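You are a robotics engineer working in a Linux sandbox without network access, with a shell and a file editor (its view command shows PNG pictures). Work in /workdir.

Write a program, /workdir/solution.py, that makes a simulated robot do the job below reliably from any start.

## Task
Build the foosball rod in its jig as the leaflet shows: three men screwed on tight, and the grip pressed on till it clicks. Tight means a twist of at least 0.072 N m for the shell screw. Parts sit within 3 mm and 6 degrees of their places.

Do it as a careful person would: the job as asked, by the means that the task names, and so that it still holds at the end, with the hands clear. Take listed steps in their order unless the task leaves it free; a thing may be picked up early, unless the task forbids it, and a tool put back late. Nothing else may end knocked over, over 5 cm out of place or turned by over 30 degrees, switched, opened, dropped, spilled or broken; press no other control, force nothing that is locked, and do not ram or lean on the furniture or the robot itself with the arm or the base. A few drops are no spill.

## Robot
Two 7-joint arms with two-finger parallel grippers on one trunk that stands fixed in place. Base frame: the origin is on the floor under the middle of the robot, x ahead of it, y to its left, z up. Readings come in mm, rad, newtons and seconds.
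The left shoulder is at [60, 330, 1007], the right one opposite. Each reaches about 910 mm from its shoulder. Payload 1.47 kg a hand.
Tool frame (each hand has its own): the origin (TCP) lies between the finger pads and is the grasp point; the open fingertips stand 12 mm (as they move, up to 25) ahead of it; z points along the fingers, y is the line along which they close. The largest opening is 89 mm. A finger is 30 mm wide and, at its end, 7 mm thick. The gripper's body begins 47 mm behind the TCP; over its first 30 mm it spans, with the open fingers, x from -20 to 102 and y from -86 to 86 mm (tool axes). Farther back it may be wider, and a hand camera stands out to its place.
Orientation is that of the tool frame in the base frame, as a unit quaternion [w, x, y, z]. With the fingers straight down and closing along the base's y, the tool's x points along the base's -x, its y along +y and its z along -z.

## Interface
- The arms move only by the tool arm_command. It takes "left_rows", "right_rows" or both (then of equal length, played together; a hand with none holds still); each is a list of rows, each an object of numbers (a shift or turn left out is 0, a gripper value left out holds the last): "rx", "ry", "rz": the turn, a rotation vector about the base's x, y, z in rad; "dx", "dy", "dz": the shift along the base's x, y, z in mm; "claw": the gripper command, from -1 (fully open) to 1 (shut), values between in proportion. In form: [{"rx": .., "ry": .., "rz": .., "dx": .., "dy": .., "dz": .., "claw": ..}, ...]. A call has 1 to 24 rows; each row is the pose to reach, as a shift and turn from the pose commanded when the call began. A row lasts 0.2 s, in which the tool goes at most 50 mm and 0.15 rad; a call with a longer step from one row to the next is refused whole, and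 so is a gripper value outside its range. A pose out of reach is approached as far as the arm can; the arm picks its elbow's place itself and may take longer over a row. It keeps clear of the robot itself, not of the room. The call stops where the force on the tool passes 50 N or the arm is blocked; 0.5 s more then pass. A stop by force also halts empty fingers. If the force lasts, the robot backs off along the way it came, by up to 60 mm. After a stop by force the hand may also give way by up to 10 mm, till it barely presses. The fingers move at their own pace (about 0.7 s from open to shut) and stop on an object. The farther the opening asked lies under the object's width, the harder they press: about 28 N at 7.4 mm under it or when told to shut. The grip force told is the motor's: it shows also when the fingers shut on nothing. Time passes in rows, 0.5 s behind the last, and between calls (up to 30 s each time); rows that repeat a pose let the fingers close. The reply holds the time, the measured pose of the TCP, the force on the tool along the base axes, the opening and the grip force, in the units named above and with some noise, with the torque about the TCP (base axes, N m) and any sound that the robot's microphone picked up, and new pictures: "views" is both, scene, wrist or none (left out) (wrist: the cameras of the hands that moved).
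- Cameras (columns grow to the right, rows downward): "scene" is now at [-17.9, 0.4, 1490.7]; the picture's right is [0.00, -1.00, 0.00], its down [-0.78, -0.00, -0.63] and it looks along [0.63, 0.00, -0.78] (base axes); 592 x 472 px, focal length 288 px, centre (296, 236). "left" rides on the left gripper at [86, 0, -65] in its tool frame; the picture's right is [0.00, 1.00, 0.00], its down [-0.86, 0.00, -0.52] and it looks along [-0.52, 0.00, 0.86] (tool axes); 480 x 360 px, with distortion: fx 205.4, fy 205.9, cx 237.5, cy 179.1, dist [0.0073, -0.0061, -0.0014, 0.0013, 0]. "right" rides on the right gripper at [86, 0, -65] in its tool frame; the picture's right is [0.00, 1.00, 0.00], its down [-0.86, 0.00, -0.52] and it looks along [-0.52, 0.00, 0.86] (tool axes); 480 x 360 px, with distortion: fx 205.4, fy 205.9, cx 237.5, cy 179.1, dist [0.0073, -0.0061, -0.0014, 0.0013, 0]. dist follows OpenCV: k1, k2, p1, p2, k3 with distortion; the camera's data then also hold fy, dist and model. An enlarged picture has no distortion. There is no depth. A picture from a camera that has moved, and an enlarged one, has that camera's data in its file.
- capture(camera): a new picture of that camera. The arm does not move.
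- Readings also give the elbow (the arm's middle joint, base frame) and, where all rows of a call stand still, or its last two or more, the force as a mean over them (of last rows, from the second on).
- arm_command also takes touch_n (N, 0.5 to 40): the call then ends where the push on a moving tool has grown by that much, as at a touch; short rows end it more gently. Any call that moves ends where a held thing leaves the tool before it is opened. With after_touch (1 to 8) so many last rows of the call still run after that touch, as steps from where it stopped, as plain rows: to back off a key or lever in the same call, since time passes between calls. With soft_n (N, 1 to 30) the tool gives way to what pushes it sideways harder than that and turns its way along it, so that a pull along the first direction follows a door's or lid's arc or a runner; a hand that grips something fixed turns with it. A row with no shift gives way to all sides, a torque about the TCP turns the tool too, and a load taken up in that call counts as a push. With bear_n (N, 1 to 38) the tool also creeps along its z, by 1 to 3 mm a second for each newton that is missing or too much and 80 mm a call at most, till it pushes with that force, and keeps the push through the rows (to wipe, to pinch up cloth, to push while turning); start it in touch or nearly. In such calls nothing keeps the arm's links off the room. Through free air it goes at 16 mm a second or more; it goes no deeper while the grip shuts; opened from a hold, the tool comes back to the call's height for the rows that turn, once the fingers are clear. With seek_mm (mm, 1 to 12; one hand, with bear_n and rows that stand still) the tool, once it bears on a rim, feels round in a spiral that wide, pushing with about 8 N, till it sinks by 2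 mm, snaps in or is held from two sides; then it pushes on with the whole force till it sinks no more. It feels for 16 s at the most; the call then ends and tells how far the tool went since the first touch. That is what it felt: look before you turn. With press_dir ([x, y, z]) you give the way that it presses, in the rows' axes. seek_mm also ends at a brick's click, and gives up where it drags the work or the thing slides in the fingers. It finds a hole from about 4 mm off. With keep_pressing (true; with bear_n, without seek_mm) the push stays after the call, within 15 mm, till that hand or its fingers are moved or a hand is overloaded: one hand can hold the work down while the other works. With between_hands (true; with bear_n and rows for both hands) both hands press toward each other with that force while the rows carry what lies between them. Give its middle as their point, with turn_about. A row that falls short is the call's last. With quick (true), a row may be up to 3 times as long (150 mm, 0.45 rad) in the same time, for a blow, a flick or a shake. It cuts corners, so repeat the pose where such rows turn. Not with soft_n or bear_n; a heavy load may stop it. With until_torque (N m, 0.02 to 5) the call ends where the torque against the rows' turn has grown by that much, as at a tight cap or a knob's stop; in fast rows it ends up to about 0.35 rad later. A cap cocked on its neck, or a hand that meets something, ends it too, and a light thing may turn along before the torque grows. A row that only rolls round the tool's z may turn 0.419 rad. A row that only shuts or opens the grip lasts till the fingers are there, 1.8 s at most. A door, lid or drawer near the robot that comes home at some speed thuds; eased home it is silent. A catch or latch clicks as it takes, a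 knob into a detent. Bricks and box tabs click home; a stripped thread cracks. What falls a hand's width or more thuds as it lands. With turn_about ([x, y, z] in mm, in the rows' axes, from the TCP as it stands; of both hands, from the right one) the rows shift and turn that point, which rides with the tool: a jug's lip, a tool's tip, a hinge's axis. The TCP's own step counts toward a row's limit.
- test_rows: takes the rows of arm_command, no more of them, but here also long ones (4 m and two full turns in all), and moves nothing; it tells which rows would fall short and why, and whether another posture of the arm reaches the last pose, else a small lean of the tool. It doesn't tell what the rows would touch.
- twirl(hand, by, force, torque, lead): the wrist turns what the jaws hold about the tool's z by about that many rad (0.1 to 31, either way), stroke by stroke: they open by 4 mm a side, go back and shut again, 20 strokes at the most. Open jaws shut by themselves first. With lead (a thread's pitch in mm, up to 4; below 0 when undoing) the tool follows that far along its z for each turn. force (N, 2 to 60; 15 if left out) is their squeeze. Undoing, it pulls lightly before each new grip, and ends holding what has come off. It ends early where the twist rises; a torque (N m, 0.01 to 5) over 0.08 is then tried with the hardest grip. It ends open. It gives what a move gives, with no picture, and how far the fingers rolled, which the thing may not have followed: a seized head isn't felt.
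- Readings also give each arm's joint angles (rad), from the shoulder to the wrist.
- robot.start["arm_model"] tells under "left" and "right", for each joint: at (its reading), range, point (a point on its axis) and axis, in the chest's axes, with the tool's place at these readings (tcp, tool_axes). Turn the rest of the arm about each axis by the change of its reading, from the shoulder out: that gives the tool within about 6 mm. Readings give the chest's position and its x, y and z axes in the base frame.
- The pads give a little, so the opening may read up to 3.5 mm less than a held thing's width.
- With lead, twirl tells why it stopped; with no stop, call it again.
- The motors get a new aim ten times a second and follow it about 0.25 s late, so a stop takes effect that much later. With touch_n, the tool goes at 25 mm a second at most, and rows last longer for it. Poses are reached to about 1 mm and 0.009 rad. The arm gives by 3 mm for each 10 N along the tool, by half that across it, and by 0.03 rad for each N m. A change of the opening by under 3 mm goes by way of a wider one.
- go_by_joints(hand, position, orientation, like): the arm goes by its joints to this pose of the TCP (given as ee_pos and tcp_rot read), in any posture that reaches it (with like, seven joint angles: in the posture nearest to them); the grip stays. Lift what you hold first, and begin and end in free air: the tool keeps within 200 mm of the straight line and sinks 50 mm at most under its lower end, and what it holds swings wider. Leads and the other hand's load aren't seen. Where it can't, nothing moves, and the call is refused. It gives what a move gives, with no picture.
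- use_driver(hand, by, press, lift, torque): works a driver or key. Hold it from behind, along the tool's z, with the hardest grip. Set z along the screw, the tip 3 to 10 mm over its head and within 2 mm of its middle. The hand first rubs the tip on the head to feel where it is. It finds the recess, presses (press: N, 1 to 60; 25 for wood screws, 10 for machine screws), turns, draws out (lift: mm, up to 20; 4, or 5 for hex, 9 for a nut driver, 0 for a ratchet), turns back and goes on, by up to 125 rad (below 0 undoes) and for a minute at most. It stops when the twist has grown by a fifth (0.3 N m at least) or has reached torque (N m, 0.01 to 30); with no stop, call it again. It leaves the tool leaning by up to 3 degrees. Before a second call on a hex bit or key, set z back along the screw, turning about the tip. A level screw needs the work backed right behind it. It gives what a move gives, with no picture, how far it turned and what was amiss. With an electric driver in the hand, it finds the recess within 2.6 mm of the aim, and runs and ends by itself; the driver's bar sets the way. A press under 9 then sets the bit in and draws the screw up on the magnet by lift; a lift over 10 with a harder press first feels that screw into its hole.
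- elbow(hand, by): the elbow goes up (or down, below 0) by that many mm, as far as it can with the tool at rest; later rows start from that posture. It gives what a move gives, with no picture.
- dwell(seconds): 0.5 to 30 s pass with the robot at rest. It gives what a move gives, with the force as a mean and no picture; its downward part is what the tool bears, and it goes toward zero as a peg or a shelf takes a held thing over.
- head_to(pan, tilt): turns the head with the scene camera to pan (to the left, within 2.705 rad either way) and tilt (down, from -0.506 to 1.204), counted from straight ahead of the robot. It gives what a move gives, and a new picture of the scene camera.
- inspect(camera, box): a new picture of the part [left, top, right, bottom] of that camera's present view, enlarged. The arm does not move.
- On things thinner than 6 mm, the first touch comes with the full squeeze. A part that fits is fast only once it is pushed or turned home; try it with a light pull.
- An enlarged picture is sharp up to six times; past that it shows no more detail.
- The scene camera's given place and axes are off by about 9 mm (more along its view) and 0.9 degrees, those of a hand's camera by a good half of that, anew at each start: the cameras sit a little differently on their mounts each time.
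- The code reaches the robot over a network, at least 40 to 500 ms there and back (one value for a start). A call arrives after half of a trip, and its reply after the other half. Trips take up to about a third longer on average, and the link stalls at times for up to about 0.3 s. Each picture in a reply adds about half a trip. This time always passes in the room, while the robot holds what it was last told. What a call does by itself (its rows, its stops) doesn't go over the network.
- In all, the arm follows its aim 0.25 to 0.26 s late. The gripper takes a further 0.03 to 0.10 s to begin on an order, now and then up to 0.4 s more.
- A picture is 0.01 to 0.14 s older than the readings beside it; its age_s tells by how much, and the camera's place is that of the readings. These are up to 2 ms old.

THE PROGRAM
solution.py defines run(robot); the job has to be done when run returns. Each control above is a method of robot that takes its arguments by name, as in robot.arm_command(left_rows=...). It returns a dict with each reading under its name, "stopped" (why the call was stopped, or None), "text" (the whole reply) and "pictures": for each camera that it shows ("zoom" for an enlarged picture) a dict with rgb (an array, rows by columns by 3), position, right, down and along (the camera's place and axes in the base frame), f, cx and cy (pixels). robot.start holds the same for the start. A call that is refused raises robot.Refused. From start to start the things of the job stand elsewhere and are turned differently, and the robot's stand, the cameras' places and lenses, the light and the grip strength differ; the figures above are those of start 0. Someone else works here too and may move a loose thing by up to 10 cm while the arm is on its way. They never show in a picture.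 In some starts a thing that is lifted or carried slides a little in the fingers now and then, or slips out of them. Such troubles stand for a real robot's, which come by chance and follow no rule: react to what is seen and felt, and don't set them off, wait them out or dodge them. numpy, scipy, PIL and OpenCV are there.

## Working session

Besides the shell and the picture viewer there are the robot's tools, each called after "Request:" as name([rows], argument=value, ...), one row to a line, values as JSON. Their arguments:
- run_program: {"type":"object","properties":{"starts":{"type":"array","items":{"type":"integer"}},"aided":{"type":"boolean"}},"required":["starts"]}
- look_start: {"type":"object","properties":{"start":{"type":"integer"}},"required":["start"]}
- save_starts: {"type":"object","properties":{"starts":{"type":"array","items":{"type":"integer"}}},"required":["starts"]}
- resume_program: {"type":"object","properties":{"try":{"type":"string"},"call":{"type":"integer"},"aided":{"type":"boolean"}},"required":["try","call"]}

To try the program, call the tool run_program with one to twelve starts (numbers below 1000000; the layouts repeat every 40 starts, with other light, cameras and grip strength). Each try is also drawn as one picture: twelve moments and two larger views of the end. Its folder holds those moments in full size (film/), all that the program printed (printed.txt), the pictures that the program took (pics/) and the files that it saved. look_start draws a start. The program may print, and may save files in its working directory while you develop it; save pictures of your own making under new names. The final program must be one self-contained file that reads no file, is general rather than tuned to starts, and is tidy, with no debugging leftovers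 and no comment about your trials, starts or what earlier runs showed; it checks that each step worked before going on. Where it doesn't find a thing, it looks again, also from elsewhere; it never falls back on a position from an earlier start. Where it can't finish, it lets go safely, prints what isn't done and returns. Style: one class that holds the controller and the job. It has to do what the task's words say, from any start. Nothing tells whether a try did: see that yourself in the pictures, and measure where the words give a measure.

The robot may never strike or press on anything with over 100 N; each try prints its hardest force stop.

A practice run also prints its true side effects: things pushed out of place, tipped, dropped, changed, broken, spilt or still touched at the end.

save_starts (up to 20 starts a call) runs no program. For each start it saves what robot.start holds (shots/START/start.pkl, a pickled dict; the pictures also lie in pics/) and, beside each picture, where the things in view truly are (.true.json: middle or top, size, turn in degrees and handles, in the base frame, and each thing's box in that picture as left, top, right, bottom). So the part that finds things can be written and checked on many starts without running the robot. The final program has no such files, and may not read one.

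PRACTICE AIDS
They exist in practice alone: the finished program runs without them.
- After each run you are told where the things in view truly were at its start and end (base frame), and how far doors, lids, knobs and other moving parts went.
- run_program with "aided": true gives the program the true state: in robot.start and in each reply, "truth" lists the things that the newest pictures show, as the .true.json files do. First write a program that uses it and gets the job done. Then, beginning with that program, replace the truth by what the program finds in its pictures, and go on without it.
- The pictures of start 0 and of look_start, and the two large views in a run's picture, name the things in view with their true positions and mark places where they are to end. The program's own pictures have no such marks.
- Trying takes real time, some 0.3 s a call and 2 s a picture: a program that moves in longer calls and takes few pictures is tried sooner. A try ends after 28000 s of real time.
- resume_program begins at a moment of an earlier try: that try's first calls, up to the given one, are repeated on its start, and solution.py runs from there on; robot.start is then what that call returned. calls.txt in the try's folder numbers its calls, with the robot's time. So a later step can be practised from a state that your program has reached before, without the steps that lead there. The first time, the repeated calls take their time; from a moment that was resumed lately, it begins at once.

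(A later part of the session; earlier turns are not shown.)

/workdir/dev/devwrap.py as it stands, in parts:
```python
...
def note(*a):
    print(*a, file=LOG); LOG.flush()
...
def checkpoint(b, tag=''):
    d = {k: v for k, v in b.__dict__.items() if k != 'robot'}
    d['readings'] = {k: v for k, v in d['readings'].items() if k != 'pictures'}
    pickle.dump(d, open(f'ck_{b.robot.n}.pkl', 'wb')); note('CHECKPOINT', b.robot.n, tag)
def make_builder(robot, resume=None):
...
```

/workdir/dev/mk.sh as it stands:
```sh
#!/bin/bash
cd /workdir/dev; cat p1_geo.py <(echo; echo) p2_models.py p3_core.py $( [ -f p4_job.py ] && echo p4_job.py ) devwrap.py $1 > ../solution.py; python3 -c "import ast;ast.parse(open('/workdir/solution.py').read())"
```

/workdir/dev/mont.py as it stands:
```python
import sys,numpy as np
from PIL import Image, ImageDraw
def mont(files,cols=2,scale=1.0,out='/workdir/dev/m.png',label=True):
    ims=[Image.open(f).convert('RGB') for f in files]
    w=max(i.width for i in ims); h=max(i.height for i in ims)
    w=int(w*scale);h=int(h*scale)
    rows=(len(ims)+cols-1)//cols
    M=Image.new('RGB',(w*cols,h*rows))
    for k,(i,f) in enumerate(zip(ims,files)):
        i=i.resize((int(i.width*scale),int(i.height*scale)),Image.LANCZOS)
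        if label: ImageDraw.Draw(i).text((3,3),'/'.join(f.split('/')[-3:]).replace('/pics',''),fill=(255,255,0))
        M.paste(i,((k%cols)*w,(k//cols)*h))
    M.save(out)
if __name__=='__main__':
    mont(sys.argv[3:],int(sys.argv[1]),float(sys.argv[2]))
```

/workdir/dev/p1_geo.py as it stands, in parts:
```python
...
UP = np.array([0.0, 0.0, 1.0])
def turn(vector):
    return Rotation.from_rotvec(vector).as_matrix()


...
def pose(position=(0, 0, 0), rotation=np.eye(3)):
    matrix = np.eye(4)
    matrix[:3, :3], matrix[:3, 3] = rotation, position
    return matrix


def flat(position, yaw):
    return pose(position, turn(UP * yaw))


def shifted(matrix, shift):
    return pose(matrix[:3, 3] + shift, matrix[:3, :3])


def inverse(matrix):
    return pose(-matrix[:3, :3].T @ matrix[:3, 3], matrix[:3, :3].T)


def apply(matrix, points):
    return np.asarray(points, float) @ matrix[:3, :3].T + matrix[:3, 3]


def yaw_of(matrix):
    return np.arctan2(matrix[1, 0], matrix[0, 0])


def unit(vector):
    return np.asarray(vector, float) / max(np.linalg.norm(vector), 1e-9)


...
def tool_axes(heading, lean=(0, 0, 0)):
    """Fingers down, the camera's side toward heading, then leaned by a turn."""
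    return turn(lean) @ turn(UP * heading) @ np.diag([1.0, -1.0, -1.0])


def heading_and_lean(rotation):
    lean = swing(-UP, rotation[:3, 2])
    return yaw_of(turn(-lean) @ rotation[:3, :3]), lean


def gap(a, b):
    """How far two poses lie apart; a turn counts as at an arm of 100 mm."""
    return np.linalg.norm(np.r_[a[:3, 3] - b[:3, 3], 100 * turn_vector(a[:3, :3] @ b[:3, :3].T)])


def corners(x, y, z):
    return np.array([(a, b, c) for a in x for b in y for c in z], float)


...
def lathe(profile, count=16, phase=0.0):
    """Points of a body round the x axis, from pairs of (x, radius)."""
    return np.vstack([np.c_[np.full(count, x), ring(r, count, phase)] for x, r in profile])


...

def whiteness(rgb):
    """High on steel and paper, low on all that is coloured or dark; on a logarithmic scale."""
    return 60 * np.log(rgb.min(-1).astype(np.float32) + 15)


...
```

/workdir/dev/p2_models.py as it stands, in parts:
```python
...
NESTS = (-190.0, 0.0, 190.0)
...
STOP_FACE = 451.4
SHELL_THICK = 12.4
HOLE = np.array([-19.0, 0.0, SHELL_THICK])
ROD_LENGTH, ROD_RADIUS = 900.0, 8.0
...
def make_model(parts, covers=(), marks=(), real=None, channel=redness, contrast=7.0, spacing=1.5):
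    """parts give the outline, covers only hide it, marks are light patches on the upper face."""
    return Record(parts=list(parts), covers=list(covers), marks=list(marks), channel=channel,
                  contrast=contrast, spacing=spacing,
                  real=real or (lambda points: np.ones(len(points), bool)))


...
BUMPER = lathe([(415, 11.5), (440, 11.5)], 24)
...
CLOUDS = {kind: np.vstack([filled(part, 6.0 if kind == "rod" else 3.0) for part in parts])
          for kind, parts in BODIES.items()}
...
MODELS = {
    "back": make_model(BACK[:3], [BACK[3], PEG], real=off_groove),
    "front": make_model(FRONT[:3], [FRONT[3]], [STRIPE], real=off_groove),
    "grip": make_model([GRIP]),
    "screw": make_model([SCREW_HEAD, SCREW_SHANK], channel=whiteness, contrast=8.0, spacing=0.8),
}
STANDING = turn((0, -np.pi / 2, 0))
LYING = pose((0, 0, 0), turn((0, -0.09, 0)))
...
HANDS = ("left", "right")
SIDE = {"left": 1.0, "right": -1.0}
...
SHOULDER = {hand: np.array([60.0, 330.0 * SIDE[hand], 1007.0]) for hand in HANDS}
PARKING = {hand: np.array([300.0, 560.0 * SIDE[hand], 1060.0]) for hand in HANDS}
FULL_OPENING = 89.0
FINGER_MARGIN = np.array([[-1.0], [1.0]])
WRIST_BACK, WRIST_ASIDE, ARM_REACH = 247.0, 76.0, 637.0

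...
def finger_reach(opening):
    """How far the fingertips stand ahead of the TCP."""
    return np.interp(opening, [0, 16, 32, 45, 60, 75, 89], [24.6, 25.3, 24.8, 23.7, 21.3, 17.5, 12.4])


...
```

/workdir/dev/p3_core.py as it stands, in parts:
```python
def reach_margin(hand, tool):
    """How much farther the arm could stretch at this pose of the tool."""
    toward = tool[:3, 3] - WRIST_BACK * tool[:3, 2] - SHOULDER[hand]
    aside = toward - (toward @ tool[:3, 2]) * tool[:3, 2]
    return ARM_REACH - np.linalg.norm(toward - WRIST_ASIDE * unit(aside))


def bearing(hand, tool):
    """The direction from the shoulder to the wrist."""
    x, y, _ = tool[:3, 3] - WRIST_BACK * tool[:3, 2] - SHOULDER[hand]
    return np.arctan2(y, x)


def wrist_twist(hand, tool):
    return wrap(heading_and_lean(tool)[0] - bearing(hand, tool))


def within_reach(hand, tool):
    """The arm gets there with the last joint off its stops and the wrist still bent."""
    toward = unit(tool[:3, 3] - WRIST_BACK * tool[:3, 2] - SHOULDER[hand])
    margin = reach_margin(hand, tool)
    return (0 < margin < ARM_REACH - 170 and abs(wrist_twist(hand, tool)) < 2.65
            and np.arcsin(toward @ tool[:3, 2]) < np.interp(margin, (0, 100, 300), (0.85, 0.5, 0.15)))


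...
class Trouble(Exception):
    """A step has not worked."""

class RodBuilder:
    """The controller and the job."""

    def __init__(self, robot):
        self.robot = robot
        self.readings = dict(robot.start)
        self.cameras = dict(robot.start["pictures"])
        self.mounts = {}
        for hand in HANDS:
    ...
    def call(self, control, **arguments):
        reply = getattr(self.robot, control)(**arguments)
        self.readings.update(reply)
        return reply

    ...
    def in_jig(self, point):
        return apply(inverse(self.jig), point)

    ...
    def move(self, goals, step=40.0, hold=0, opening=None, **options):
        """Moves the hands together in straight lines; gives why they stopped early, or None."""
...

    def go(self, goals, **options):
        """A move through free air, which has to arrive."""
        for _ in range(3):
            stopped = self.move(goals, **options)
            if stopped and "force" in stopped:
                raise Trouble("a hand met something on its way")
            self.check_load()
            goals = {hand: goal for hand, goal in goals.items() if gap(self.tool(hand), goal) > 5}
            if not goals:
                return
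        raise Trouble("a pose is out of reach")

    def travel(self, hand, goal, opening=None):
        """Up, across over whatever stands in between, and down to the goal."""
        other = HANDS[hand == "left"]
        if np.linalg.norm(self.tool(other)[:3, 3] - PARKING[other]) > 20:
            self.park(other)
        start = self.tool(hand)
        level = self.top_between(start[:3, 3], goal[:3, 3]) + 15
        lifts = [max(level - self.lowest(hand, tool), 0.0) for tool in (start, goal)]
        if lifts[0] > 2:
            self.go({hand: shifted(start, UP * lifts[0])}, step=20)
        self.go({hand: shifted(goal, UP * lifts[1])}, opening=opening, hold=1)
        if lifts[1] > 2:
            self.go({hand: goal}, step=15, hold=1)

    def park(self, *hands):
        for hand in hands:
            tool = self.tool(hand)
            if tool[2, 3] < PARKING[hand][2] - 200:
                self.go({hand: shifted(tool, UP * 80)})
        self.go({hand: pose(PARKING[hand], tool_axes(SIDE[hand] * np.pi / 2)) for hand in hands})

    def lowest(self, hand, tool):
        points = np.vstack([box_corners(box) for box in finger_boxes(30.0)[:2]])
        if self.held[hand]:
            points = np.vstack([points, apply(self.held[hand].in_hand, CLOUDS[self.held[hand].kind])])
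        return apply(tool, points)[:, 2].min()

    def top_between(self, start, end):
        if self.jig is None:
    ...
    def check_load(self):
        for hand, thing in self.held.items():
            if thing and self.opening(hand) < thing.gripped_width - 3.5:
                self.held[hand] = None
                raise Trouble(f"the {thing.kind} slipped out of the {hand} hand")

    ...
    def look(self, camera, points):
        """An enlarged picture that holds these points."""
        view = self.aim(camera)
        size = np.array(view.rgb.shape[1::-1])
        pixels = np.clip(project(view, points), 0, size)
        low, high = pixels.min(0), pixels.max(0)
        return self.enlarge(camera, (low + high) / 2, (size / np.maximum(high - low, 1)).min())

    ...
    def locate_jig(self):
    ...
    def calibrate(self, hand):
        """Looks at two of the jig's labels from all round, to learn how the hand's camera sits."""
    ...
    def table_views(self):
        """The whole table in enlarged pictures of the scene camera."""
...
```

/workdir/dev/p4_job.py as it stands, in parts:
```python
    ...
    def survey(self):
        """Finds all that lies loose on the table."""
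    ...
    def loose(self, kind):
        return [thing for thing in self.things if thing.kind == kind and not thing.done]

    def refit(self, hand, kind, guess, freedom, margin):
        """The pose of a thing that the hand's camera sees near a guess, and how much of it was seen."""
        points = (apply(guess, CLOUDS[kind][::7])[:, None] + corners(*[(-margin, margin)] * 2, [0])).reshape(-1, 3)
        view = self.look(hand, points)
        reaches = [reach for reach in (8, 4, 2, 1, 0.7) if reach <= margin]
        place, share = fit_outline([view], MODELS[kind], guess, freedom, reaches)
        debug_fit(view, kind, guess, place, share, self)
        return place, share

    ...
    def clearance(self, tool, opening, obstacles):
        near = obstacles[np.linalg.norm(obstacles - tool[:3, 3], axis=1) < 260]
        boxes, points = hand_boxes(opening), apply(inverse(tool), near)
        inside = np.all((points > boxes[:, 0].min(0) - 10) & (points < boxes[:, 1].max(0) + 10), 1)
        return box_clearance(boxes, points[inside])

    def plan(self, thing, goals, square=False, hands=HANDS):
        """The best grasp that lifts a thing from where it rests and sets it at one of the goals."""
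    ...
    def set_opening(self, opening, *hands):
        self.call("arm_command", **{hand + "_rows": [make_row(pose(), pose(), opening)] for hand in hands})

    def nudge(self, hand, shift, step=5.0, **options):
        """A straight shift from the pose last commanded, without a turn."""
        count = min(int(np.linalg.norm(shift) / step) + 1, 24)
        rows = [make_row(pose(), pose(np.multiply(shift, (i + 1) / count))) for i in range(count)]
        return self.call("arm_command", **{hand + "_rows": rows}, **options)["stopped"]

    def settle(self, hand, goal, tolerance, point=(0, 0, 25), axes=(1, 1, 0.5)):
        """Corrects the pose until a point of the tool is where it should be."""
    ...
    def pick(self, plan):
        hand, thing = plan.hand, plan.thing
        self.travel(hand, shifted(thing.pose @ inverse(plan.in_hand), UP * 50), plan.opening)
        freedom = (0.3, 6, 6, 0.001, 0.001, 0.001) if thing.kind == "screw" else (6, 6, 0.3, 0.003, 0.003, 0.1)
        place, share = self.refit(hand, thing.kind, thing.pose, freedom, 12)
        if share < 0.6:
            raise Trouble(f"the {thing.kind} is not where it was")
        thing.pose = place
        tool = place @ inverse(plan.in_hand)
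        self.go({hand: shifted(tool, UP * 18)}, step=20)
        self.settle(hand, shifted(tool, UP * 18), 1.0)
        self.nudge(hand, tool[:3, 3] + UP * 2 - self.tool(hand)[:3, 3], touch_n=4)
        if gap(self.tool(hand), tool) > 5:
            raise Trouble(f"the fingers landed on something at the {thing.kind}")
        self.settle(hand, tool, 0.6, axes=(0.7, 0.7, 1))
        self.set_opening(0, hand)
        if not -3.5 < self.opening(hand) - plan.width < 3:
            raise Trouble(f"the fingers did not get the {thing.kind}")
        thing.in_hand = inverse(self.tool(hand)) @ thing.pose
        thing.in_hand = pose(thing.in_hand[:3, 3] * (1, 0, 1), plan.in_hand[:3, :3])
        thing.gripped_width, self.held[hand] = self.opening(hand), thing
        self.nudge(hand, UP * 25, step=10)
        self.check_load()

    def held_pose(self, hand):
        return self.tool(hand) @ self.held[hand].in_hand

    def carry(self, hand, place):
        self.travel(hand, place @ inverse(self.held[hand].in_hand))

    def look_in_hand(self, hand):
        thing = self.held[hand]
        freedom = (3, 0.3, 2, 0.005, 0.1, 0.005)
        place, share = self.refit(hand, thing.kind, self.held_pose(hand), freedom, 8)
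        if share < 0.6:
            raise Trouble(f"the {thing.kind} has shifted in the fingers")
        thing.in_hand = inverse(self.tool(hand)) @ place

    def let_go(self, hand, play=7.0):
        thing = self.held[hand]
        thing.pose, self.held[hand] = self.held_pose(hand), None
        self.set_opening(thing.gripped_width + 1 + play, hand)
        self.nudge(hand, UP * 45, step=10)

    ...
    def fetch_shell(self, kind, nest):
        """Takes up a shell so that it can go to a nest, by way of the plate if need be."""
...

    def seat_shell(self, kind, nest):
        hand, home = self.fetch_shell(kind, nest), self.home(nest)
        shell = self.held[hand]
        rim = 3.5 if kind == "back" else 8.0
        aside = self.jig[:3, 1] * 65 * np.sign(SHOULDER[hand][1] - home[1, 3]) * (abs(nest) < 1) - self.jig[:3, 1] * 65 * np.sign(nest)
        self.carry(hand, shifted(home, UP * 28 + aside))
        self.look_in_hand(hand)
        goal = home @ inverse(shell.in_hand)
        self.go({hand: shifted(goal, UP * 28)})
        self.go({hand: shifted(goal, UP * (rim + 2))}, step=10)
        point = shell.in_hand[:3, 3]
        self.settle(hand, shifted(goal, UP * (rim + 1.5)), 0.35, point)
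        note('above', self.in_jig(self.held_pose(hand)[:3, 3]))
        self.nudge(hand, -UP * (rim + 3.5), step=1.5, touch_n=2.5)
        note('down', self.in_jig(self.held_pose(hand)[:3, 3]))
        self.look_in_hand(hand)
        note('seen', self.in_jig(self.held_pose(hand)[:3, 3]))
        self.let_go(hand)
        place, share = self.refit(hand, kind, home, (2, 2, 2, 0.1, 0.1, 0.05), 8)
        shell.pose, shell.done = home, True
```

```bash
cd /workdir/dev; python3 - <<'E'
p=open('p3_core.py').read()
a=p.index('    def go(self, goals'); b=p.index('    def lowest(self')
p=p[:a]+'''    def go(self, goals, **options):
        """A move through free air, which has to arrive."""
        for _ in range(3):
            stopped = self.move(goals, **options)
            self.check_load()
            if stopped and "force" in stopped:
                raise Trouble("a hand met something on its way")
            if all(gap(self.tool(hand), goal) < 5 for hand, goal in goals.items()):
                return
        raise OutOfReach("a pose is out of reach")

    def swing_to(self, hand, goal):
        """Goes by the joints, which also brings the elbow back up."""
        margins, margin = (0, 160, 330, 450), reach_margin(hand, goal)
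        shoulder, elbow = (np.interp(margin, margins, angles)
                           for angles in ((1.1, 0.43, -0.06, -0.5), (0.7, 1.89, 2.56, 2.9)))
        like = [-SIDE[hand] * bearing(hand, goal), shoulder, 0, elbow, 0, np.pi - shoulder - elbow,
                SIDE[hand] * wrist_twist(hand, goal)]
        x, y, z, w = Rotation.from_matrix(goal[:3, :3]).as_quat().tolist()
        try:
            self.call("go_by_joints", hand=hand, position=goal[:3, 3].tolist(), orientation=[w, x, y, z],
                      like=[float(angle) for angle in like])
        except self.robot.Refused:
            pass
        self.check_load()
        if gap(self.tool(hand), goal) > 10:
            self.go({hand: goal})

    def above(self, hand, tool, level):
        """The pose lifted until all that the hand carries is over a level."""
        return raised(hand, tool, max(level - self.lowest(hand, tool), 0.0))

    def rise(self, hand, level):
        goal = self.above(hand, self.tool(hand), level)
        if gap(goal, self.tool(hand)) > 3:
            self.go({hand: goal}, step=30)

    def travel(self, hand, goal, opening=None, alone=True):
        """Up, across over whatever stands in between, and down to the goal."""
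        other = HANDS[hand == "left"]
        if alone:
            self.park(other)
        level = self.top_between(self.tool(hand)[:3, 3], goal[:3, 3]) + 12
        if self.held[hand] or gap(self.tool(hand), goal) < 110:
            try:
                self.rise(hand, level)
                self.go({hand: self.above(hand, goal, level)}, opening=opening, hold=1)
                if gap(self.tool(hand), goal) > 3:
                    self.go({hand: goal}, step=15, hold=1)
                return
            except OutOfReach:
                pass
        self.rise(hand, level + SWING_SAG)
        self.swing_to(hand, self.above(hand, goal, level + SWING_SAG))
        self.go({hand: goal}, step=25, opening=opening, hold=1)

    def park(self, *hands):
        for hand in hands:
            goal = pose(PARKING[hand], tool_axes(SIDE[hand] * np.pi / 2))
            if gap(self.tool(hand), goal) > 20:
                self.rise(hand, self.top_between(self.tool(hand)[:3, 3], PARKING[hand]) + 12 + SWING_SAG)
                self.swing_to(hand, goal)

'''+p[b:]
p=p.replace('''class RodBuilder:''','''class OutOfReach(Trouble):
    """An arm has fallen short of a pose."""


class RodBuilder:''')
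p=p.replace('''def bearing(hand, tool):''','''def raised(hand, tool, lift):
    """The pose lifted, and drawn in where the arm would be too short for that."""
    higher = shifted(tool, UP * lift)
    short = min(reach_margin(hand, tool), 25) - reach_margin(hand, higher)
    return shifted(higher, 1.5 * max(short, 0) * unit((SHOULDER[hand] - tool[:3, 3]) * (1, 1, 0)))


def bearing(hand, tool):''')
p=p.replace("return (0 < margin < ARM_REACH - 170","return (6 < margin < ARM_REACH - 170")
open('p3_core.py','w').write(p)
p=open('p2_models.py').read()
p=p.replace("FULL_OPENING = 89.0\n","FULL_OPENING = 89.0\nSWING_SAG = 50.0\n")
p=p.replace('''STANDING = turn(''','''MODELS["bumper"] = make_model([BUMPER, lathe([(440, ROD_RADIUS), (449, ROD_RADIUS), (450, 7)], 24)],
                              [lathe([(300, ROD_RADIUS), (415, ROD_RADIUS)], 24)], channel=colours_of, contrast=6.0)
STANDING = turn(''')
open('p2_models.py','w').write(p)
p=open('p1_geo.py').read()
p=p.replace('''def whiteness(rgb):''','''def colours_of(rgb):
    return 60 * np.log(rgb.astype(np.float32) + 30)


def whiteness(rgb):''')
open('p1_geo.py','w').write(p)
p=open('p4_job.py').read()
p=p.replace('''        points = (apply(guess, CLOUDS[kind][::7])[:, None] + corners(*[(-margin, margin)] * 2, [0])).reshape(-1, 3)
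        view = self.look(hand, points)
        reaches = [reach for reach in (8, 4, 2, 1, 0.7) if reach <= margin]''','''        points = apply(guess, np.vstack(MODELS[kind].parts))
        view = self.look(hand, (points[:, None] + corners(*[(-margin, margin)] * 2, [0])).reshape(-1, 3))
        reaches = [reach for reach in (16, 8, 4, 2, 1, 0.7) if reach <= margin]''')
p=p.replace("self.travel(hand, shifted(thing.pose @ inverse(plan.in_hand), UP * 50), plan.opening)","self.travel(hand, raised(hand, thing.pose @ inverse(plan.in_hand), 50), plan.opening)")
a=p.index('    def seat_shell')
p=p[:a]+'''    def seat_shell(self, kind, nest):
        hand, home = self.fetch_shell(kind, nest), self.home(nest)
        shell = self.held[hand]
        rim = 3.5 if kind == "back" else ROD_RADIUS
        aside = self.jig[:3, 1] * 65 * (-np.sign(nest) or SIDE[hand])
        self.carry(hand, shifted(home, UP * 30 + aside))
        self.look_in_hand(hand)
        goal = home @ inverse(shell.in_hand)
        self.go({hand: shifted(goal, UP * 30)})
        self.go({hand: shifted(goal, UP * (rim + 2))}, step=10)
        point = shell.in_hand[:3, 3]
        self.settle(hand, shifted(goal, UP * (rim + 1.5)), 0.35, point)
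        note('above', self.in_jig(self.held_pose(hand)[:3, 3]))
        self.nudge(hand, -UP * (rim + 3.5), step=1.5, touch_n=2.5)
        note('down', self.in_jig(self.held_pose(hand)[:3, 3]))
        self.let_go(hand)
        place, share = self.refit(hand, kind, home, (2, 2, 2, 0.1, 0.1, 0.05), 8)
        shell.pose, shell.done = home, True
        if kind == "front":
            note('height', self.feel_height(hand, apply(home, (-2, 0, SHELL_THICK)), 10))

    def feel_height(self, hand, point, force):
        """Presses the shut fingertips on a spot; gives how much higher than the point they met it."""
        tool = pose(point + UP * finger_reach(0), self.tool(hand)[:3, :3])
        tool = shifted(tool, UP * (point[2] - self.lowest(hand, tool) + 0.25))
        self.go({hand: shifted(tool, UP * 16)}, opening=0, hold=3)
        self.nudge(hand, -UP * 24, step=2, touch_n=force)
        height = self.tool(hand)[2, 3] - tool[2, 3]
        self.nudge(hand, UP * 30, step=15)
        return height

    # -------------------------------------------------------------------- rod

    def rod_home(self):
        return self.jig @ flat((0, STOP_FACE - ROD_LENGTH / 2, SHELL_THICK), np.pi / 2)

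    def rod_grasp(self, hand, rod, roll):
        """Where along the rod a hand has most room, both where it lies and in the jig."""
        obstacles, options = self.obstacles(but=rod), []
        for along in np.arange(310, 391, 10) * SIDE[hand]:
            tools = [place @ flat((along, 0, 0), 0) @ pose((0, 0, 0), tool_axes((hand == "right") * np.pi, (-angle, 0, 0)))
                     @ pose((0, 0, 8.5 - finger_reach(2 * ROD_RADIUS)))
                     for place, angle in ((rod.pose, roll), (self.rod_home(), 0))]
            room = min(self.clearance(tools[0], 34, obstacles), self.clearance(tools[1], 26, obstacles))
            if min(reach_margin(hand, tool) for tool in tools) > 15:
                options.append((min(room, 8) - abs(abs(along) - 340) / 100, tools))
        return max(options, key=lambda option: option[0], default=(None, None))[1]

    def lay_rod(self):
        rod = self.loose("rod")[0]
        for roll in np.arange(0, 0.6, 0.06):
            grasps = {hand: self.rod_grasp(hand, rod, roll) for hand in HANDS}
            if all(grasps.values()):
                break
        else:
            raise Trouble("the rod is out of reach")
        for hand in HANDS:
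            self.travel(hand, raised(hand, grasps[hand][0], 50), 36, alone=False)
        place, share = self.refit("left", "bumper", rod.pose, (8, 2, 0.5, 0.001, 0.001, 0.001), 16)
        self.go({hand: shifted(grasps[hand][0], UP * 20) for hand in HANDS}, step=15, hold=1)
        for hand in HANDS:
            self.settle(hand, shifted(grasps[hand][0], UP * 20), 1.0)
        self.move({hand: grasps[hand][0] for hand in HANDS}, step=5, touch_n=5)
        for hand in HANDS:
            self.settle(hand, grasps[hand][0], 0.7)
        self.set_opening(0, *HANDS)
        short = -self.jig[:3, 1] * 6
        self.go({hand: shifted(grasps[hand][0], UP * 38) for hand in HANDS}, step=10)
        self.go({hand: shifted(grasps[hand][1], UP * 28 + short) for hand in HANDS}, step=15)
        self.go({hand: shifted(grasps[hand][1], UP * 10 + short) for hand in HANDS}, step=8, hold=1)
        self.move({hand: shifted(self.tool(hand), -2.5 * short) for hand in HANDS}, step=1.5, touch_n=4)
        ends = {hand: shifted(grasps[hand][1], self.jig[:3, 1] * (self.jig[:3, 1] @ (self.tool(hand) - grasps[hand][1])[:3, 3] - 0.6))
                for hand in HANDS}
        for hand in HANDS:
            self.settle(hand, shifted(ends[hand], UP * 8), 0.6)
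        self.move({hand: shifted(ends[hand], -UP * 2) for hand in HANDS}, step=1.5, touch_n=5)
        self.set_opening(26, *HANDS)
        self.go({hand: shifted(self.tool(hand), UP * 50) for hand in HANDS}, step=15)
        rod.pose, rod.done = self.rod_home(), True
        place, share = self.refit("left", "bumper", rod.pose, (8, 2, 2, 0.001, 0.001, 0.001), 8)
'''
open('p4_job.py','w').write(p)
E
cat > x2.py <<'E'
def run(robot):
    b = make_builder(robot)
    try:
        b.park(*HANDS)
        b.locate_jig()
        for h in HANDS:
            b.calibrate(h); note(b.jig[:3,3], yaw_of(b.jig), b.mount_error[h]*[1,1,1,1000,1000,1000])
        b.survey()
        checkpoint(b,'surveyed')
        for nest in NESTS:
            b.seat_shell('back', nest); checkpoint(b,'back')
        b.lay_rod(); checkpoint(b,'rod')
        for nest in NESTS:
            b.seat_shell('front', nest); checkpoint(b,'front')
        b.park(*HANDS); b.table_views()
    except Exception:
        print(traceback.format_exc())
E
./mk.sh x2.py
```

```text
(no output)
```

Request:
run_program(starts=[2])

```text
start 2: the program ran to its end; ended at 362 s after 278 calls; force stops 0; side effects: none; picture: runs/012_start2/film.png
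truly, at the start (base frame, mm): foosball man back shell middle [520.0, 176.0, 749.0], turned -88.0 degrees; foosball man front shell middle [498.0, -425.0, 746.0], turned 111.0 degrees; foosball man back shell middle [525.0, 234.0, 749.0], turned -90.0 degrees; foosball man front shell middle [517.0, -523.0, 746.0], turned 95.0 degrees; foosball man back shell middle [520.0, 333.0, 749.0], turned 165.0 degrees; foosball man front shell middle [544.0, -645.0, 746.0], turned -108.0 degrees; spare foosball rod middle [764.0, -130.0, 760.0], turned -180.0 degrees; shell screw middle [452.0, -46.0, 753.0], turned -68.0 degrees; shell screw middle [462.0, -14.0, 753.0], turned 54.0 degrees; shell screw middle [727.0, -141.0, 753.0], turned 114.0 degrees; rod grip middle [696.0, -493.0, 756.0], turned -6.0 degrees; cross screwdriver middle [482.0, -206.0, 755.0], turned 94.0 degrees
truly, at the end (base frame, mm): foosball man back shell middle [626.0, -321.0, 770.0], turned -90.0 degrees; foosball man front shell middle [625.0, -130.0, 779.0], turned -90.0 degrees; foosball man back shell middle [626.0, -130.0, 767.0], turned -90.0 degrees; foosball man front shell middle [626.0, 60.0, 778.0], turned -90.0 degrees; foosball man back shell middle [626.0, 60.0, 767.0], turned -90.0 degrees; foosball man front shell middle [626.0, -320.0, 781.0], turned -91.0 degrees; spare foosball rod middle [643.0, -130.0, 773.0], turned -177.0 degrees; shell screw middle [452.0, -46.0, 753.0], turned -68.0 degrees; shell screw middle [462.0, -14.0, 753.0], turned 54.0 degrees; shell screw middle [727.0, -141.0, 753.0], turned 114.0 degrees; rod grip middle [696.0, -493.0, 756.0], turned -6.0 degrees
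```

```bash
cd /workdir; cat > dev/lg.py <<'E'
import sys,re,glob
f=glob.glob(f'/workdir/runs/{sys.argv[1]}*/log.txt')[0]
a,b=(int(sys.argv[2]),int(sys.argv[3])) if len(sys.argv)>3 else (0,1e9)
brief=len(sys.argv)<4 or len(sys.argv)>4
n=0
for l in open(f):
    m=re.match(r'\s+#(\d+)',l)
    if m: n=int(m.group(1))
    if not a<=n<=b or 'inspect' in l: continue
    if brief and m and not re.search('STOP|reach|heard|sound|twirl|bear_n',l): continue
    l=re.sub(r' T\[[^\]]*\]','',l) if 'twirl' not in l and 'torque' not in l else l
    l=l.replace(', ',',').replace('stopped in ','').replace("; the rest was not run",'')
    print((l.strip() if m else f'[{n}] '+l.strip())[:330 if 'twirl' in l or 'seek' in l else 210])
E
python3 dev/lg.py 012; ls runs/012_start2/fit*.png | wc -l;  python3 dev/mont.py 4 0.8 $(ls runs/012_start2/fit*.png | tail -16)
```

```text
[28] [ 642.8  -130.    757.59] -0.0010054105319981937 [10.13 -0.74  4.96 -4.72  7.49 12.79]
[49] [ 642.99 -129.68  758.14] 0.0008516011505990612 [  7.31  -3.42  -6.34  -1.74  10.41 -11.71]
[53] CHECKPOINT 53 surveyed
[56] FIT back share 1.00 moved [ 0.35  0.62 -0.21] [-0.25 -1.27  1.94] in jig [-105.19  306.9    -5.8 ]
[67] FIT back share 0.99 moved [-0.12  0.73  0.13] [ 0.28 -7.95  0.33] in jig [  -1.23 -124.95   41.52]
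[70] above [  -0.23 -190.11   17.49]
#71 t92  {'touch_n': 2.5} rx5 [639.7,-320.6,792.8] F[0.3,0.3,0.3] w32.3 g27.9 STOP:row 4 (right hand): touch; the commanded pose now lies on the row's line,as far along as the tool got
[71] down [   0.07 -190.21   16.39]
[74] FIT back share 0.98 moved [-0.27 -0.58  1.04] [-139.21   -5.19    7.75] in jig [  -0.27 -190.58   13.44]
[74] CHECKPOINT 74 back
[79] FIT back share 1.00 moved [-0.11  0.43 -0.18] [-0.31 -1.38 -0.05] in jig [-100.69  363.69   -5.78]
#90 t117  {'touch_n': 2.5} lx5 [586.0,-47.4,784.1] F[0.9,0.1,-0.2] w31.7 g27.6 STOP:row 5 (left hand): touch; the commanded pose now lies on the row's line,as far along as the tool got
[97] FIT back share 1.00 moved [-0.24  1.52 -0.4 ] [-0.23 -1.78  8.84] in jig [-56.48  78.24  12.  ]
[106] FIT back share 0.88 moved [1.08 0.53 0.6 ] [  0.43 -12.07   7.04] in jig [  2.24 -64.37  43.61]
[118] above [ 0.09 -0.61 17.36]
#119 t154  {'touch_n': 2.5} rx5 [640.4,-130.3,787.5] F[-0.3,0.6,0.7] w32.1 g27.5 STOP:row 5 (right hand): touch; the commanded pose now lies on the row's line,as far along as the tool got
[119] down [ 0.53 -0.11 12.57]
[122] FIT back share 0.99 moved [-0.07  0.19 -0.61] [ -2.61 -12.29   4.84] in jig [-0.07  0.19 11.79]
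[122] CHECKPOINT 122 back
[127] FIT back share 1.00 moved [-0.84 -0.1  -0.33] [-0.15 -1.82  1.89] in jig [-127.29  445.75   -5.93]
[136] FIT back share 1.00 moved [-0.41  0.24  0.07] [ 0.03 -9.6   2.58] in jig [  0.4  124.52  42.55]
[140] above [  0.28 189.74  17.13]
#141 t183  {'touch_n': 2.5} lx5 [641.4,59.9,791.4] F[0.1,-0.3,0.3] w32.1 g27.8 STOP:row 3 (left hand): touch; the commanded pose now lies on the row's line,as far along as the tool got
[141] down [  0.18 189.84  16.03]
[144] FIT back share 0.97 moved [-0.27 -0.28 -0.77] [-5.36 -8.86 -1.52] in jig [ -0.27 189.72  11.63]
[144] CHECKPOINT 144 back
[150] FIT bumper share 0.80 moved [-0.31 -0.32 -0.36] [-0.01  0.55 -0.05] in jig [121.32  -0.31   1.64]
#160 t210  {'touch_n': 4} lx11 [642.1,221.3,796.8] F[-0.7,-0.1,-2.1] w15.5 g27.7 q[0.3,0.62,-0.14,1.7,0.12,0.84,1.68] rx11 [644.4,-439.1,797.7] F[-0.4,-1.1,-2.1] w15.4 g27.9 q[-0.16,0.61,-0.03,1.69,0.02,0.84,1.
#165 t216  {'touch_n': 5} lx8 [643.4,220.9,790.6] F[-0.6,1.4,-0.9] w15.5 g27.9 q[0.3,0.63,-0.14,1.7,0.11,0.82,1.69] rx8 [643.8,-439.6,791.8] F[-0.5,-0.8,-2.0] w15.4 g28.5 q[-0.16,0.62,-0.02,1.7,0.02,0.82,1.37] 
[168] FIT bumper share 0.85 moved [-1.06 -0.23 -1.7 ] [0.01 0.09 0.04] in jig [ 0.23  0.34 10.7 ]
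[168] CHECKPOINT 168 rod
[174] FIT front share 0.99 moved [-0.25  1.12 -0.14] [-0.81 -0.19  9.61] in jig [ -82.42 -519.43  -18.14]
[184] FIT front share 0.99 moved [0.36 0.49 0.26] [-2.65  4.44  1.37] in jig [   0.79 -126.43   43.62]
[192] above [   0.43 -190.03   22.51]
#193 t250  {'touch_n': 2.5} rx8 [616.6,-320.3,801.7] F[0.7,-0.9,-0.4] w31.9 g27.4 q[-0.09,0.5,0.12,1.87,-0.07,0.77,0.06] STOP:row 6 (right hand): touch; the commanded pose now lies on the row's line,as far alon
[193] down [  -0.12 -189.97   17.26]
[196] FIT front share 0.89 moved [ 0.03 -0.32  4.34] [-44.62  -3.83   3.6 ] in jig [   0.03 -190.32   16.74]
#198 t257  {'touch_n': 10} rx13 [642.2,-319.6,811.8] F[0.4,-1.0,-0.3] w0.0 g22.1 q[-0.08,0.56,0.11,1.74,-0.07,0.84,0.06] STOP:row 11 (right hand): touch; the commanded pose now lies on the row's line,as far alo
[199] height 3.586163789257398
[199] CHECKPOINT 199 front
[203] FIT front share 1.00 moved [-0.31  0.33 -0.09] [-0.44 -0.52 11.66] in jig [-161.4  -300.76  -18.08]
[214] FIT front share 0.99 moved [0.63 0.79 0.26] [-3.22  0.37  1.78] in jig [  0.43 -64.82  41.64]
[220] above [ 0.24  0.13 21.4 ]
#221 t287  {'touch_n': 2.5} rx8 [616.2,-130.4,799.0] F[0.3,0.3,0.4] w31.8 g28.2 q[0.01,0.64,0.4,1.7,-0.3,0.86,0.53] STOP:row 6 (right hand): touch; the commanded pose now lies on the row's line,as far along as 
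[221] down [-0.16  0.23 14.8 ]
[224] FIT front share 0.93 moved [ 0.2  -0.14  1.94] [-17.13 -23.06   5.21] in jig [ 0.2  -0.14 14.34]
#226 t294  {'touch_n': 10} rx13 [641.6,-129.3,809.8] F[0.6,-0.1,0.3] w0.0 g23.0 q[0.03,0.7,0.38,1.57,-0.3,0.93,0.51] STOP:row 13 (right hand): touch; the commanded pose now lies on the row's line,as far along a
[227] height 1.586117951262736
[227] CHECKPOINT 227 front
[231] FIT front share 1.00 moved [-0.16 -0.36 -0.08] [ 0.47 -0.54 12.6 ] in jig [-143.59 -393.65  -18.07]
#241 t314  {'touch_n': 2.5} rx5 [586.0,-48.8,784.8] F[0.0,-0.2,0.8] w31.8 g27.7 STOP:row 5 (right hand): touch; the commanded pose now lies on the row's line,as far along as the tool got
[248] FIT front share 0.99 moved [ 1.3   0.83 -0.3 ] [-0.72 -0.41  5.83] in jig [-57.17  76.7   -0.3 ]
[258] FIT front share 1.00 moved [-0.21 -0.05  0.95] [-0.14 -0.04  2.72] in jig [ -0.87 126.67  43.85]
[266] above [ -0.22 190.18  22.84]
#267 t349  {'touch_n': 2.5} lx8 [616.5,60.3,797.4] F[0.0,0.4,0.4] w32.2 g27.6 q[0.61,0.7,-0.2,1.55,0.16,0.9,0.35] STOP:row 8 (left hand): touch; the commanded pose now lies on the row's line,as far along as the
[267] down [ -0.07 189.93  13.7 ]
[270] FIT front share 0.93 moved [ 0.01 -0.14  0.66] [ -3.72 -12.08  -1.78] in jig [  0.01 189.86  13.06]
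#272 t357  {'touch_n': 10} lx13 [641.4,60.1,808.3] F[0.3,-0.3,0.2] w0.0 g22.8 q[0.57,0.76,-0.19,1.42,0.16,0.98,0.34] STOP:row 13 (left hand): touch; the commanded pose now lies on the row's line,as far along as
[273] height 0.20368473720645852
[273] CHECKPOINT 273 front
22
```

View /workdir/dev/m.png

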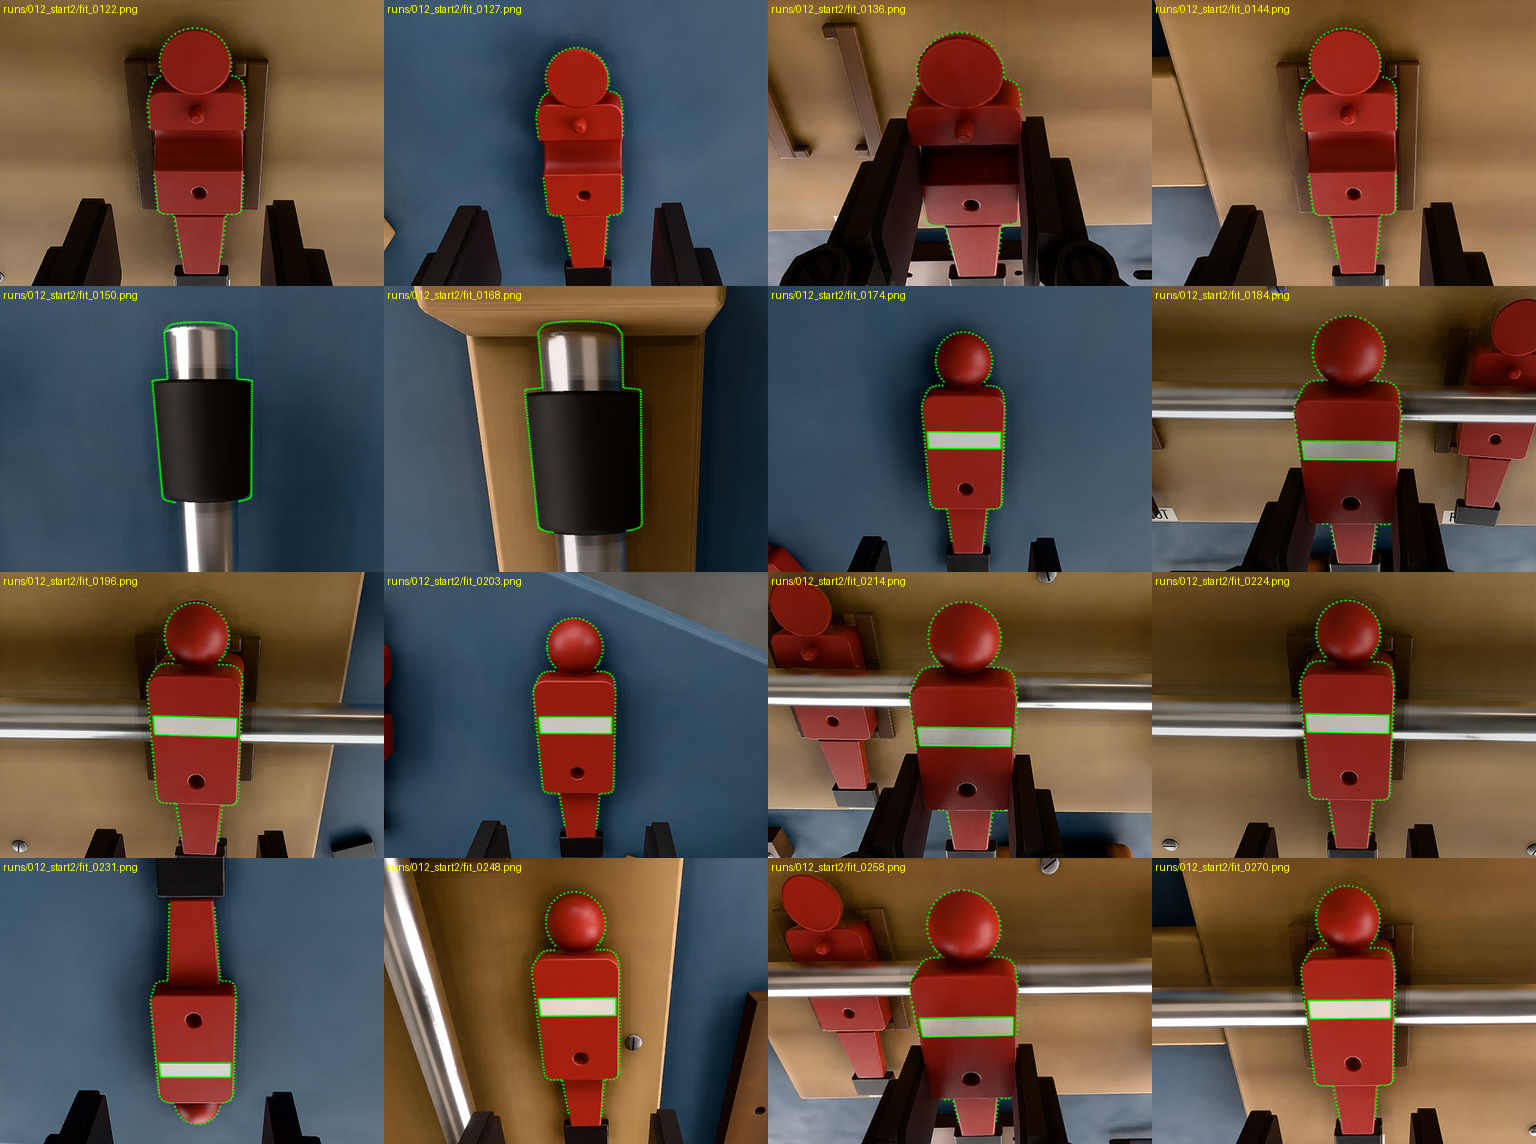

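```bash
cd /workdir/dev; python3 - <<'E'
p=open('p4_job.py').read()
p=p.replace('''        freedom = (3, 0.3, 2, 0.005, 0.1, 0.005)
''','''        freedom = (0.7, 0.4, 0.4, 0.001, 0.03, 0.03) if thing.kind == "screw" else (3, 0.3, 2, 0.005, 0.1, 0.005)
''')
open('p4_job.py','w').write(p)
E
cat > x3.py <<'E'
def run(robot):
    b = make_builder(robot, ('012', 273))
    try:
        hole = apply(b.home(190), HOLE)
        goals = [(0, pose(hole - UP*8, turn(UP*a) @ STANDING)) for a in np.arange(12)*np.pi/6]
        t=time.time(); plans=[b.plan(s, goals) for s in b.loose('screw')]; note(time.time()-t,[(p.cost,p.hand) for p in plans if p])
        plan=min(filter(None,plans),key=lambda p:p.cost); hand=plan.hand
        b.pick(plan); s=plan.thing
        b.carry(hand, shifted(plan.goal, UP*(8+8)))
        b.look_in_hand(hand)
        goal=pose(hole,plan.goal[:3,:3])@inverse(s.in_hand)
        b.go({hand:shifted(goal,UP*3)})
        b.settle(hand, shifted(goal,UP*1.5), 0.3, s.in_hand[:3,3])
        note('above', b.in_jig(b.held_pose(hand)[:3,3]))
        b.nudge(hand,-UP*16,step=1.5,touch_n=2)
        note('down', b.in_jig(b.held_pose(hand)[:3,3]))
        b.look(hand, hole+corners((-20,20),(-20,20),(0,20)))
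        checkpoint(b,'screw in')
        w=s.gripped_width; s.pose=b.held_pose(hand); b.held[hand]=None; b.set_opening(17,hand)
        tool=pose(hole+UP*(25.3+4),tool_axes(heading_and_lean(b.tool(hand))[0]))
        b.go({hand:tool}); b.settle(hand,tool,0.4)
        b.look(hand, hole+corners((-20,20),(-20,20),(0,20)))
        checkpoint(b,'ready')
        o=b.call('twirl',hand=hand,by=20,lead=0.8,torque=0.1); note(o['text'])
        b.look(hand, hole+corners((-20,20),(-20,20),(0,20)))
        checkpoint(b,'twirled')
    except Exception:
        print(traceback.format_exc())
E
./mk.sh x3.py
```

```text
(no output)
```

Request:
resume_program(try="012_start2", call=273)

```text
start 2: the program ran to its end; ended at 454 s after 33 calls; force stops 0; side effects: none; picture: runs/013_start2/film.png
truly, at the start (base frame, mm): foosball man back shell middle [520.0, 176.0, 749.0], turned -88.0 degrees; foosball man front shell middle [498.0, -425.0, 746.0], turned 111.0 degrees; foosball man back shell middle [525.0, 234.0, 749.0], turned -90.0 degrees; foosball man front shell middle [517.0, -523.0, 746.0], turned 95.0 degrees; foosball man back shell middle [520.0, 333.0, 749.0], turned 165.0 degrees; foosball man front shell middle [544.0, -645.0, 746.0], turned -108.0 degrees; spare foosball rod middle [764.0, -130.0, 760.0], turned -180.0 degrees; shell screw middle [452.0, -46.0, 753.0], turned -68.0 degrees; shell screw middle [462.0, -14.0, 753.0], turned 54.0 degrees; shell screw middle [727.0, -141.0, 753.0], turned 114.0 degrees; rod grip middle [696.0, -493.0, 756.0], turned -6.0 degrees; cross screwdriver middle [482.0, -206.0, 755.0], turned 94.0 degrees
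truly, at the end (base frame, mm): foosball man back shell middle [626.0, -321.0, 770.0], turned -90.0 degrees; foosball man front shell middle [626.0, -130.0, 779.0], turned -90.0 degrees; foosball man back shell middle [626.0, -130.0, 767.0], turned -90.0 degrees; foosball man front shell middle [625.0, 61.0, 778.0], turned -90.0 degrees; foosball man back shell middle [625.0, 60.0, 767.0], turned -90.0 degrees; spare foosball rod middle [643.0, -130.0, 773.0], turned -177.0 degrees; shell screw middle [624.0, 60.0, 777.0], turned -49.0 degrees; shell screw middle [462.0, -14.0, 753.0], turned 54.0 degrees; rod grip middle [696.0, -493.0, 756.0], turned -6.0 degrees; cross screwdriver middle [482.0, -206.0, 755.0], turned 94.0 degrees; leaflet middle [940.0, -46.0, 873.0], turned -80.0 degrees
```

```bash
cd /workdir; python3 dev/lg.py 013 0 999 | grep -v '^\[[0-9]*\] \(left_\|right_\|chest\|head\)' | cut -c1-400; grep twirl runs/013*/log.txt | tail -3;  python3 dev/mont.py 3 1 $(ls runs/013_start2/fit*.png; ls runs/013_start2/pics/*zoom.png | tail -3)
```

```text
[0] 2.9426722526550293 [(np.float64(0.7350950569056072),'left'),(np.float64(0.34522362653238214),'right'),(np.float64(0.04788094256301455),'right')]
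#274 t362   lx2 [642.0,60.7,869.7] F[-0.3,-0.1,-1.1] w0.0 g22.2
#275 t364 go_by_joints {'hand': 'left','position': [300.0,560.0,1060.0],'orientation': [0.0,0.7071067811865477,0.7071067811865475,0.0],'like': [-0.7641247773733871,0.19263909813241434,0.0,2.2145547025536376,0.0
#276 t366 go_by_joints {'hand': 'right','position': [451.8333535751887,-45.890714383327094,860.0023350757539],'orientation': [-3.76834558099932e-22,0.9659258262890682,0.25881904510252074,-8.041626189189388e-22]
#277 t368   rx3 [453.0,-46.6,833.8] F[-0.5,0.0,-0.5] w22.1 g0.1
[278] FIT screw share 0.82 moved [-0.04  0.66 -0.62] [-0.    0.03  0.03] in jig [-190.47   84.61  -18.04]
#279 t369   rx2 [452.5,-45.2,800.6] F[0.3,0.2,0.5] w22.1 g0.0
#280 t370  {'touch_n': 4} rx4 [451.8,-45.4,785.0] F[-1.2,0.5,0.4] w22.1 g0.1
#281 t371   rx2 [453.1,-45.3,784.0] F[0.6,0.0,-0.3] w22.1 g0.0
#282 t372   rx2 [451.9,-45.5,783.0] F[-0.8,-0.4,-0.1] w22.1 g0.1
#283 t373   rx1 [451.9,-45.5,783.1] F[0.4,0.4,0.2] w8.9 g27.8
#284 t374   rx3 [452.4,-45.2,808.2] F[-0.4,0.2,-0.4] w8.9 g28.1
#285 t375   rx1 [451.7,-45.6,836.4] F[-0.6,-0.1,0.0] w8.9 g27.4
#286 t377   rx7 [622.3,58.1,840.7] F[0.6,-0.2,-0.4] w8.9 g27.2 q[0.57,0.89,0.06,1.09,-0.05,1.16,0.1]
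#287 t378   rx2 [624.0,60.6,834.2] F[-0.2,0.4,0.0] w8.9 g27.8
[288] FIT screw share 0.73 moved [-0.16  0.22 -0.  ] [ 0.    2.29 12.61] in jig [-18.51 190.95  32.9 ]
#289 t380   rx1 [623.0,58.9,828.6] F[-0.3,0.1,0.4] w8.9 g28.0
#290 t380   rx2 [623.5,59.9,827.3] F[-0.8,0.3,0.7] w8.9 g27.9
#291 t382   rx2 [623.6,59.9,827.5] F[0.5,0.5,1.2] w8.9 g27.3
#292 t382   rx2 [622.7,60.0,827.5] F[0.0,-0.3,0.2] w8.9 g27.9
#293 t384   rx2 [623.7,59.1,827.4] F[-1.2,-0.7,-0.9] w8.9 g27.8
#294 t384   rx2 [623.5,60.1,827.4] F[-0.5,0.0,0.4] w8.9 g27.6
#295 t386   rx2 [623.0,58.8,827.1] F[0.4,-0.2,-0.6] w8.9 g27.8
#296 t386   rx2 [622.7,59.0,827.4] F[0.5,-0.3,-0.6] w8.9 g27.9
#297 t388   rx2 [623.9,59.2,827.9] F[0.6,0.8,0.4] w8.9 g28.5
#298 t388   rx2 [623.9,59.3,828.1] F[-0.8,0.3,0.4] w8.9 g27.6
#299 t390   rx2 [623.3,59.2,826.9] F[-0.4,0.0,0.2] w8.9 g27.4
[299] above [-18.95 189.89  25.61]
#300 t392  {'touch_n': 2} rx11 [622.8,59.6,813.0] F[-0.6,-0.4,0.3] w8.9 g28.4 q[0.56,0.92,0.07,1.11,-0.05,1.1,0.1] STOP:row 11 (right hand): touch; the commanded pose now lies on the row's line,as far along as 
[300] down [-19.45 190.29  11.71]
[301] CHECKPOINT 301 screw in
#302 t394   rx1 [622.6,59.2,813.7] F[-0.8,0.4,0.3] w16.8 g0.0
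#303 t394   rx1 [623.7,60.5,812.4] F[0.7,-0.1,-0.1] w16.8 g0.1
[304] CHECKPOINT 304 ready
#305 t454 twirl {'hand': 'right','by': 20,'lead': 0.8,'torque': 0.1} rx0 [622.5,60.0,811.2] F[-0.5,0.4,0.0] T[-0.02,0.03,0.0] w14.7 g0.1  fingers rolled: 18.5 | strokes: 7
[305] time: 453.8
[305] fingers rolled: 18.5
[305] strokes: 7
[306] CHECKPOINT 306 twirled
   #305 t454 twirl {'hand': 'right', 'by': 20, 'lead': 0.8, 'torque': 0.1} rx0 [622.5, 60.0, 811.2] F[-0.5, 0.4, 0.0] T[-0.02, 0.03, 0.0] w14.7 g0.1  fingers rolled: 18.5 | strokes: 7
CHECKPOINT 306 twirled
```

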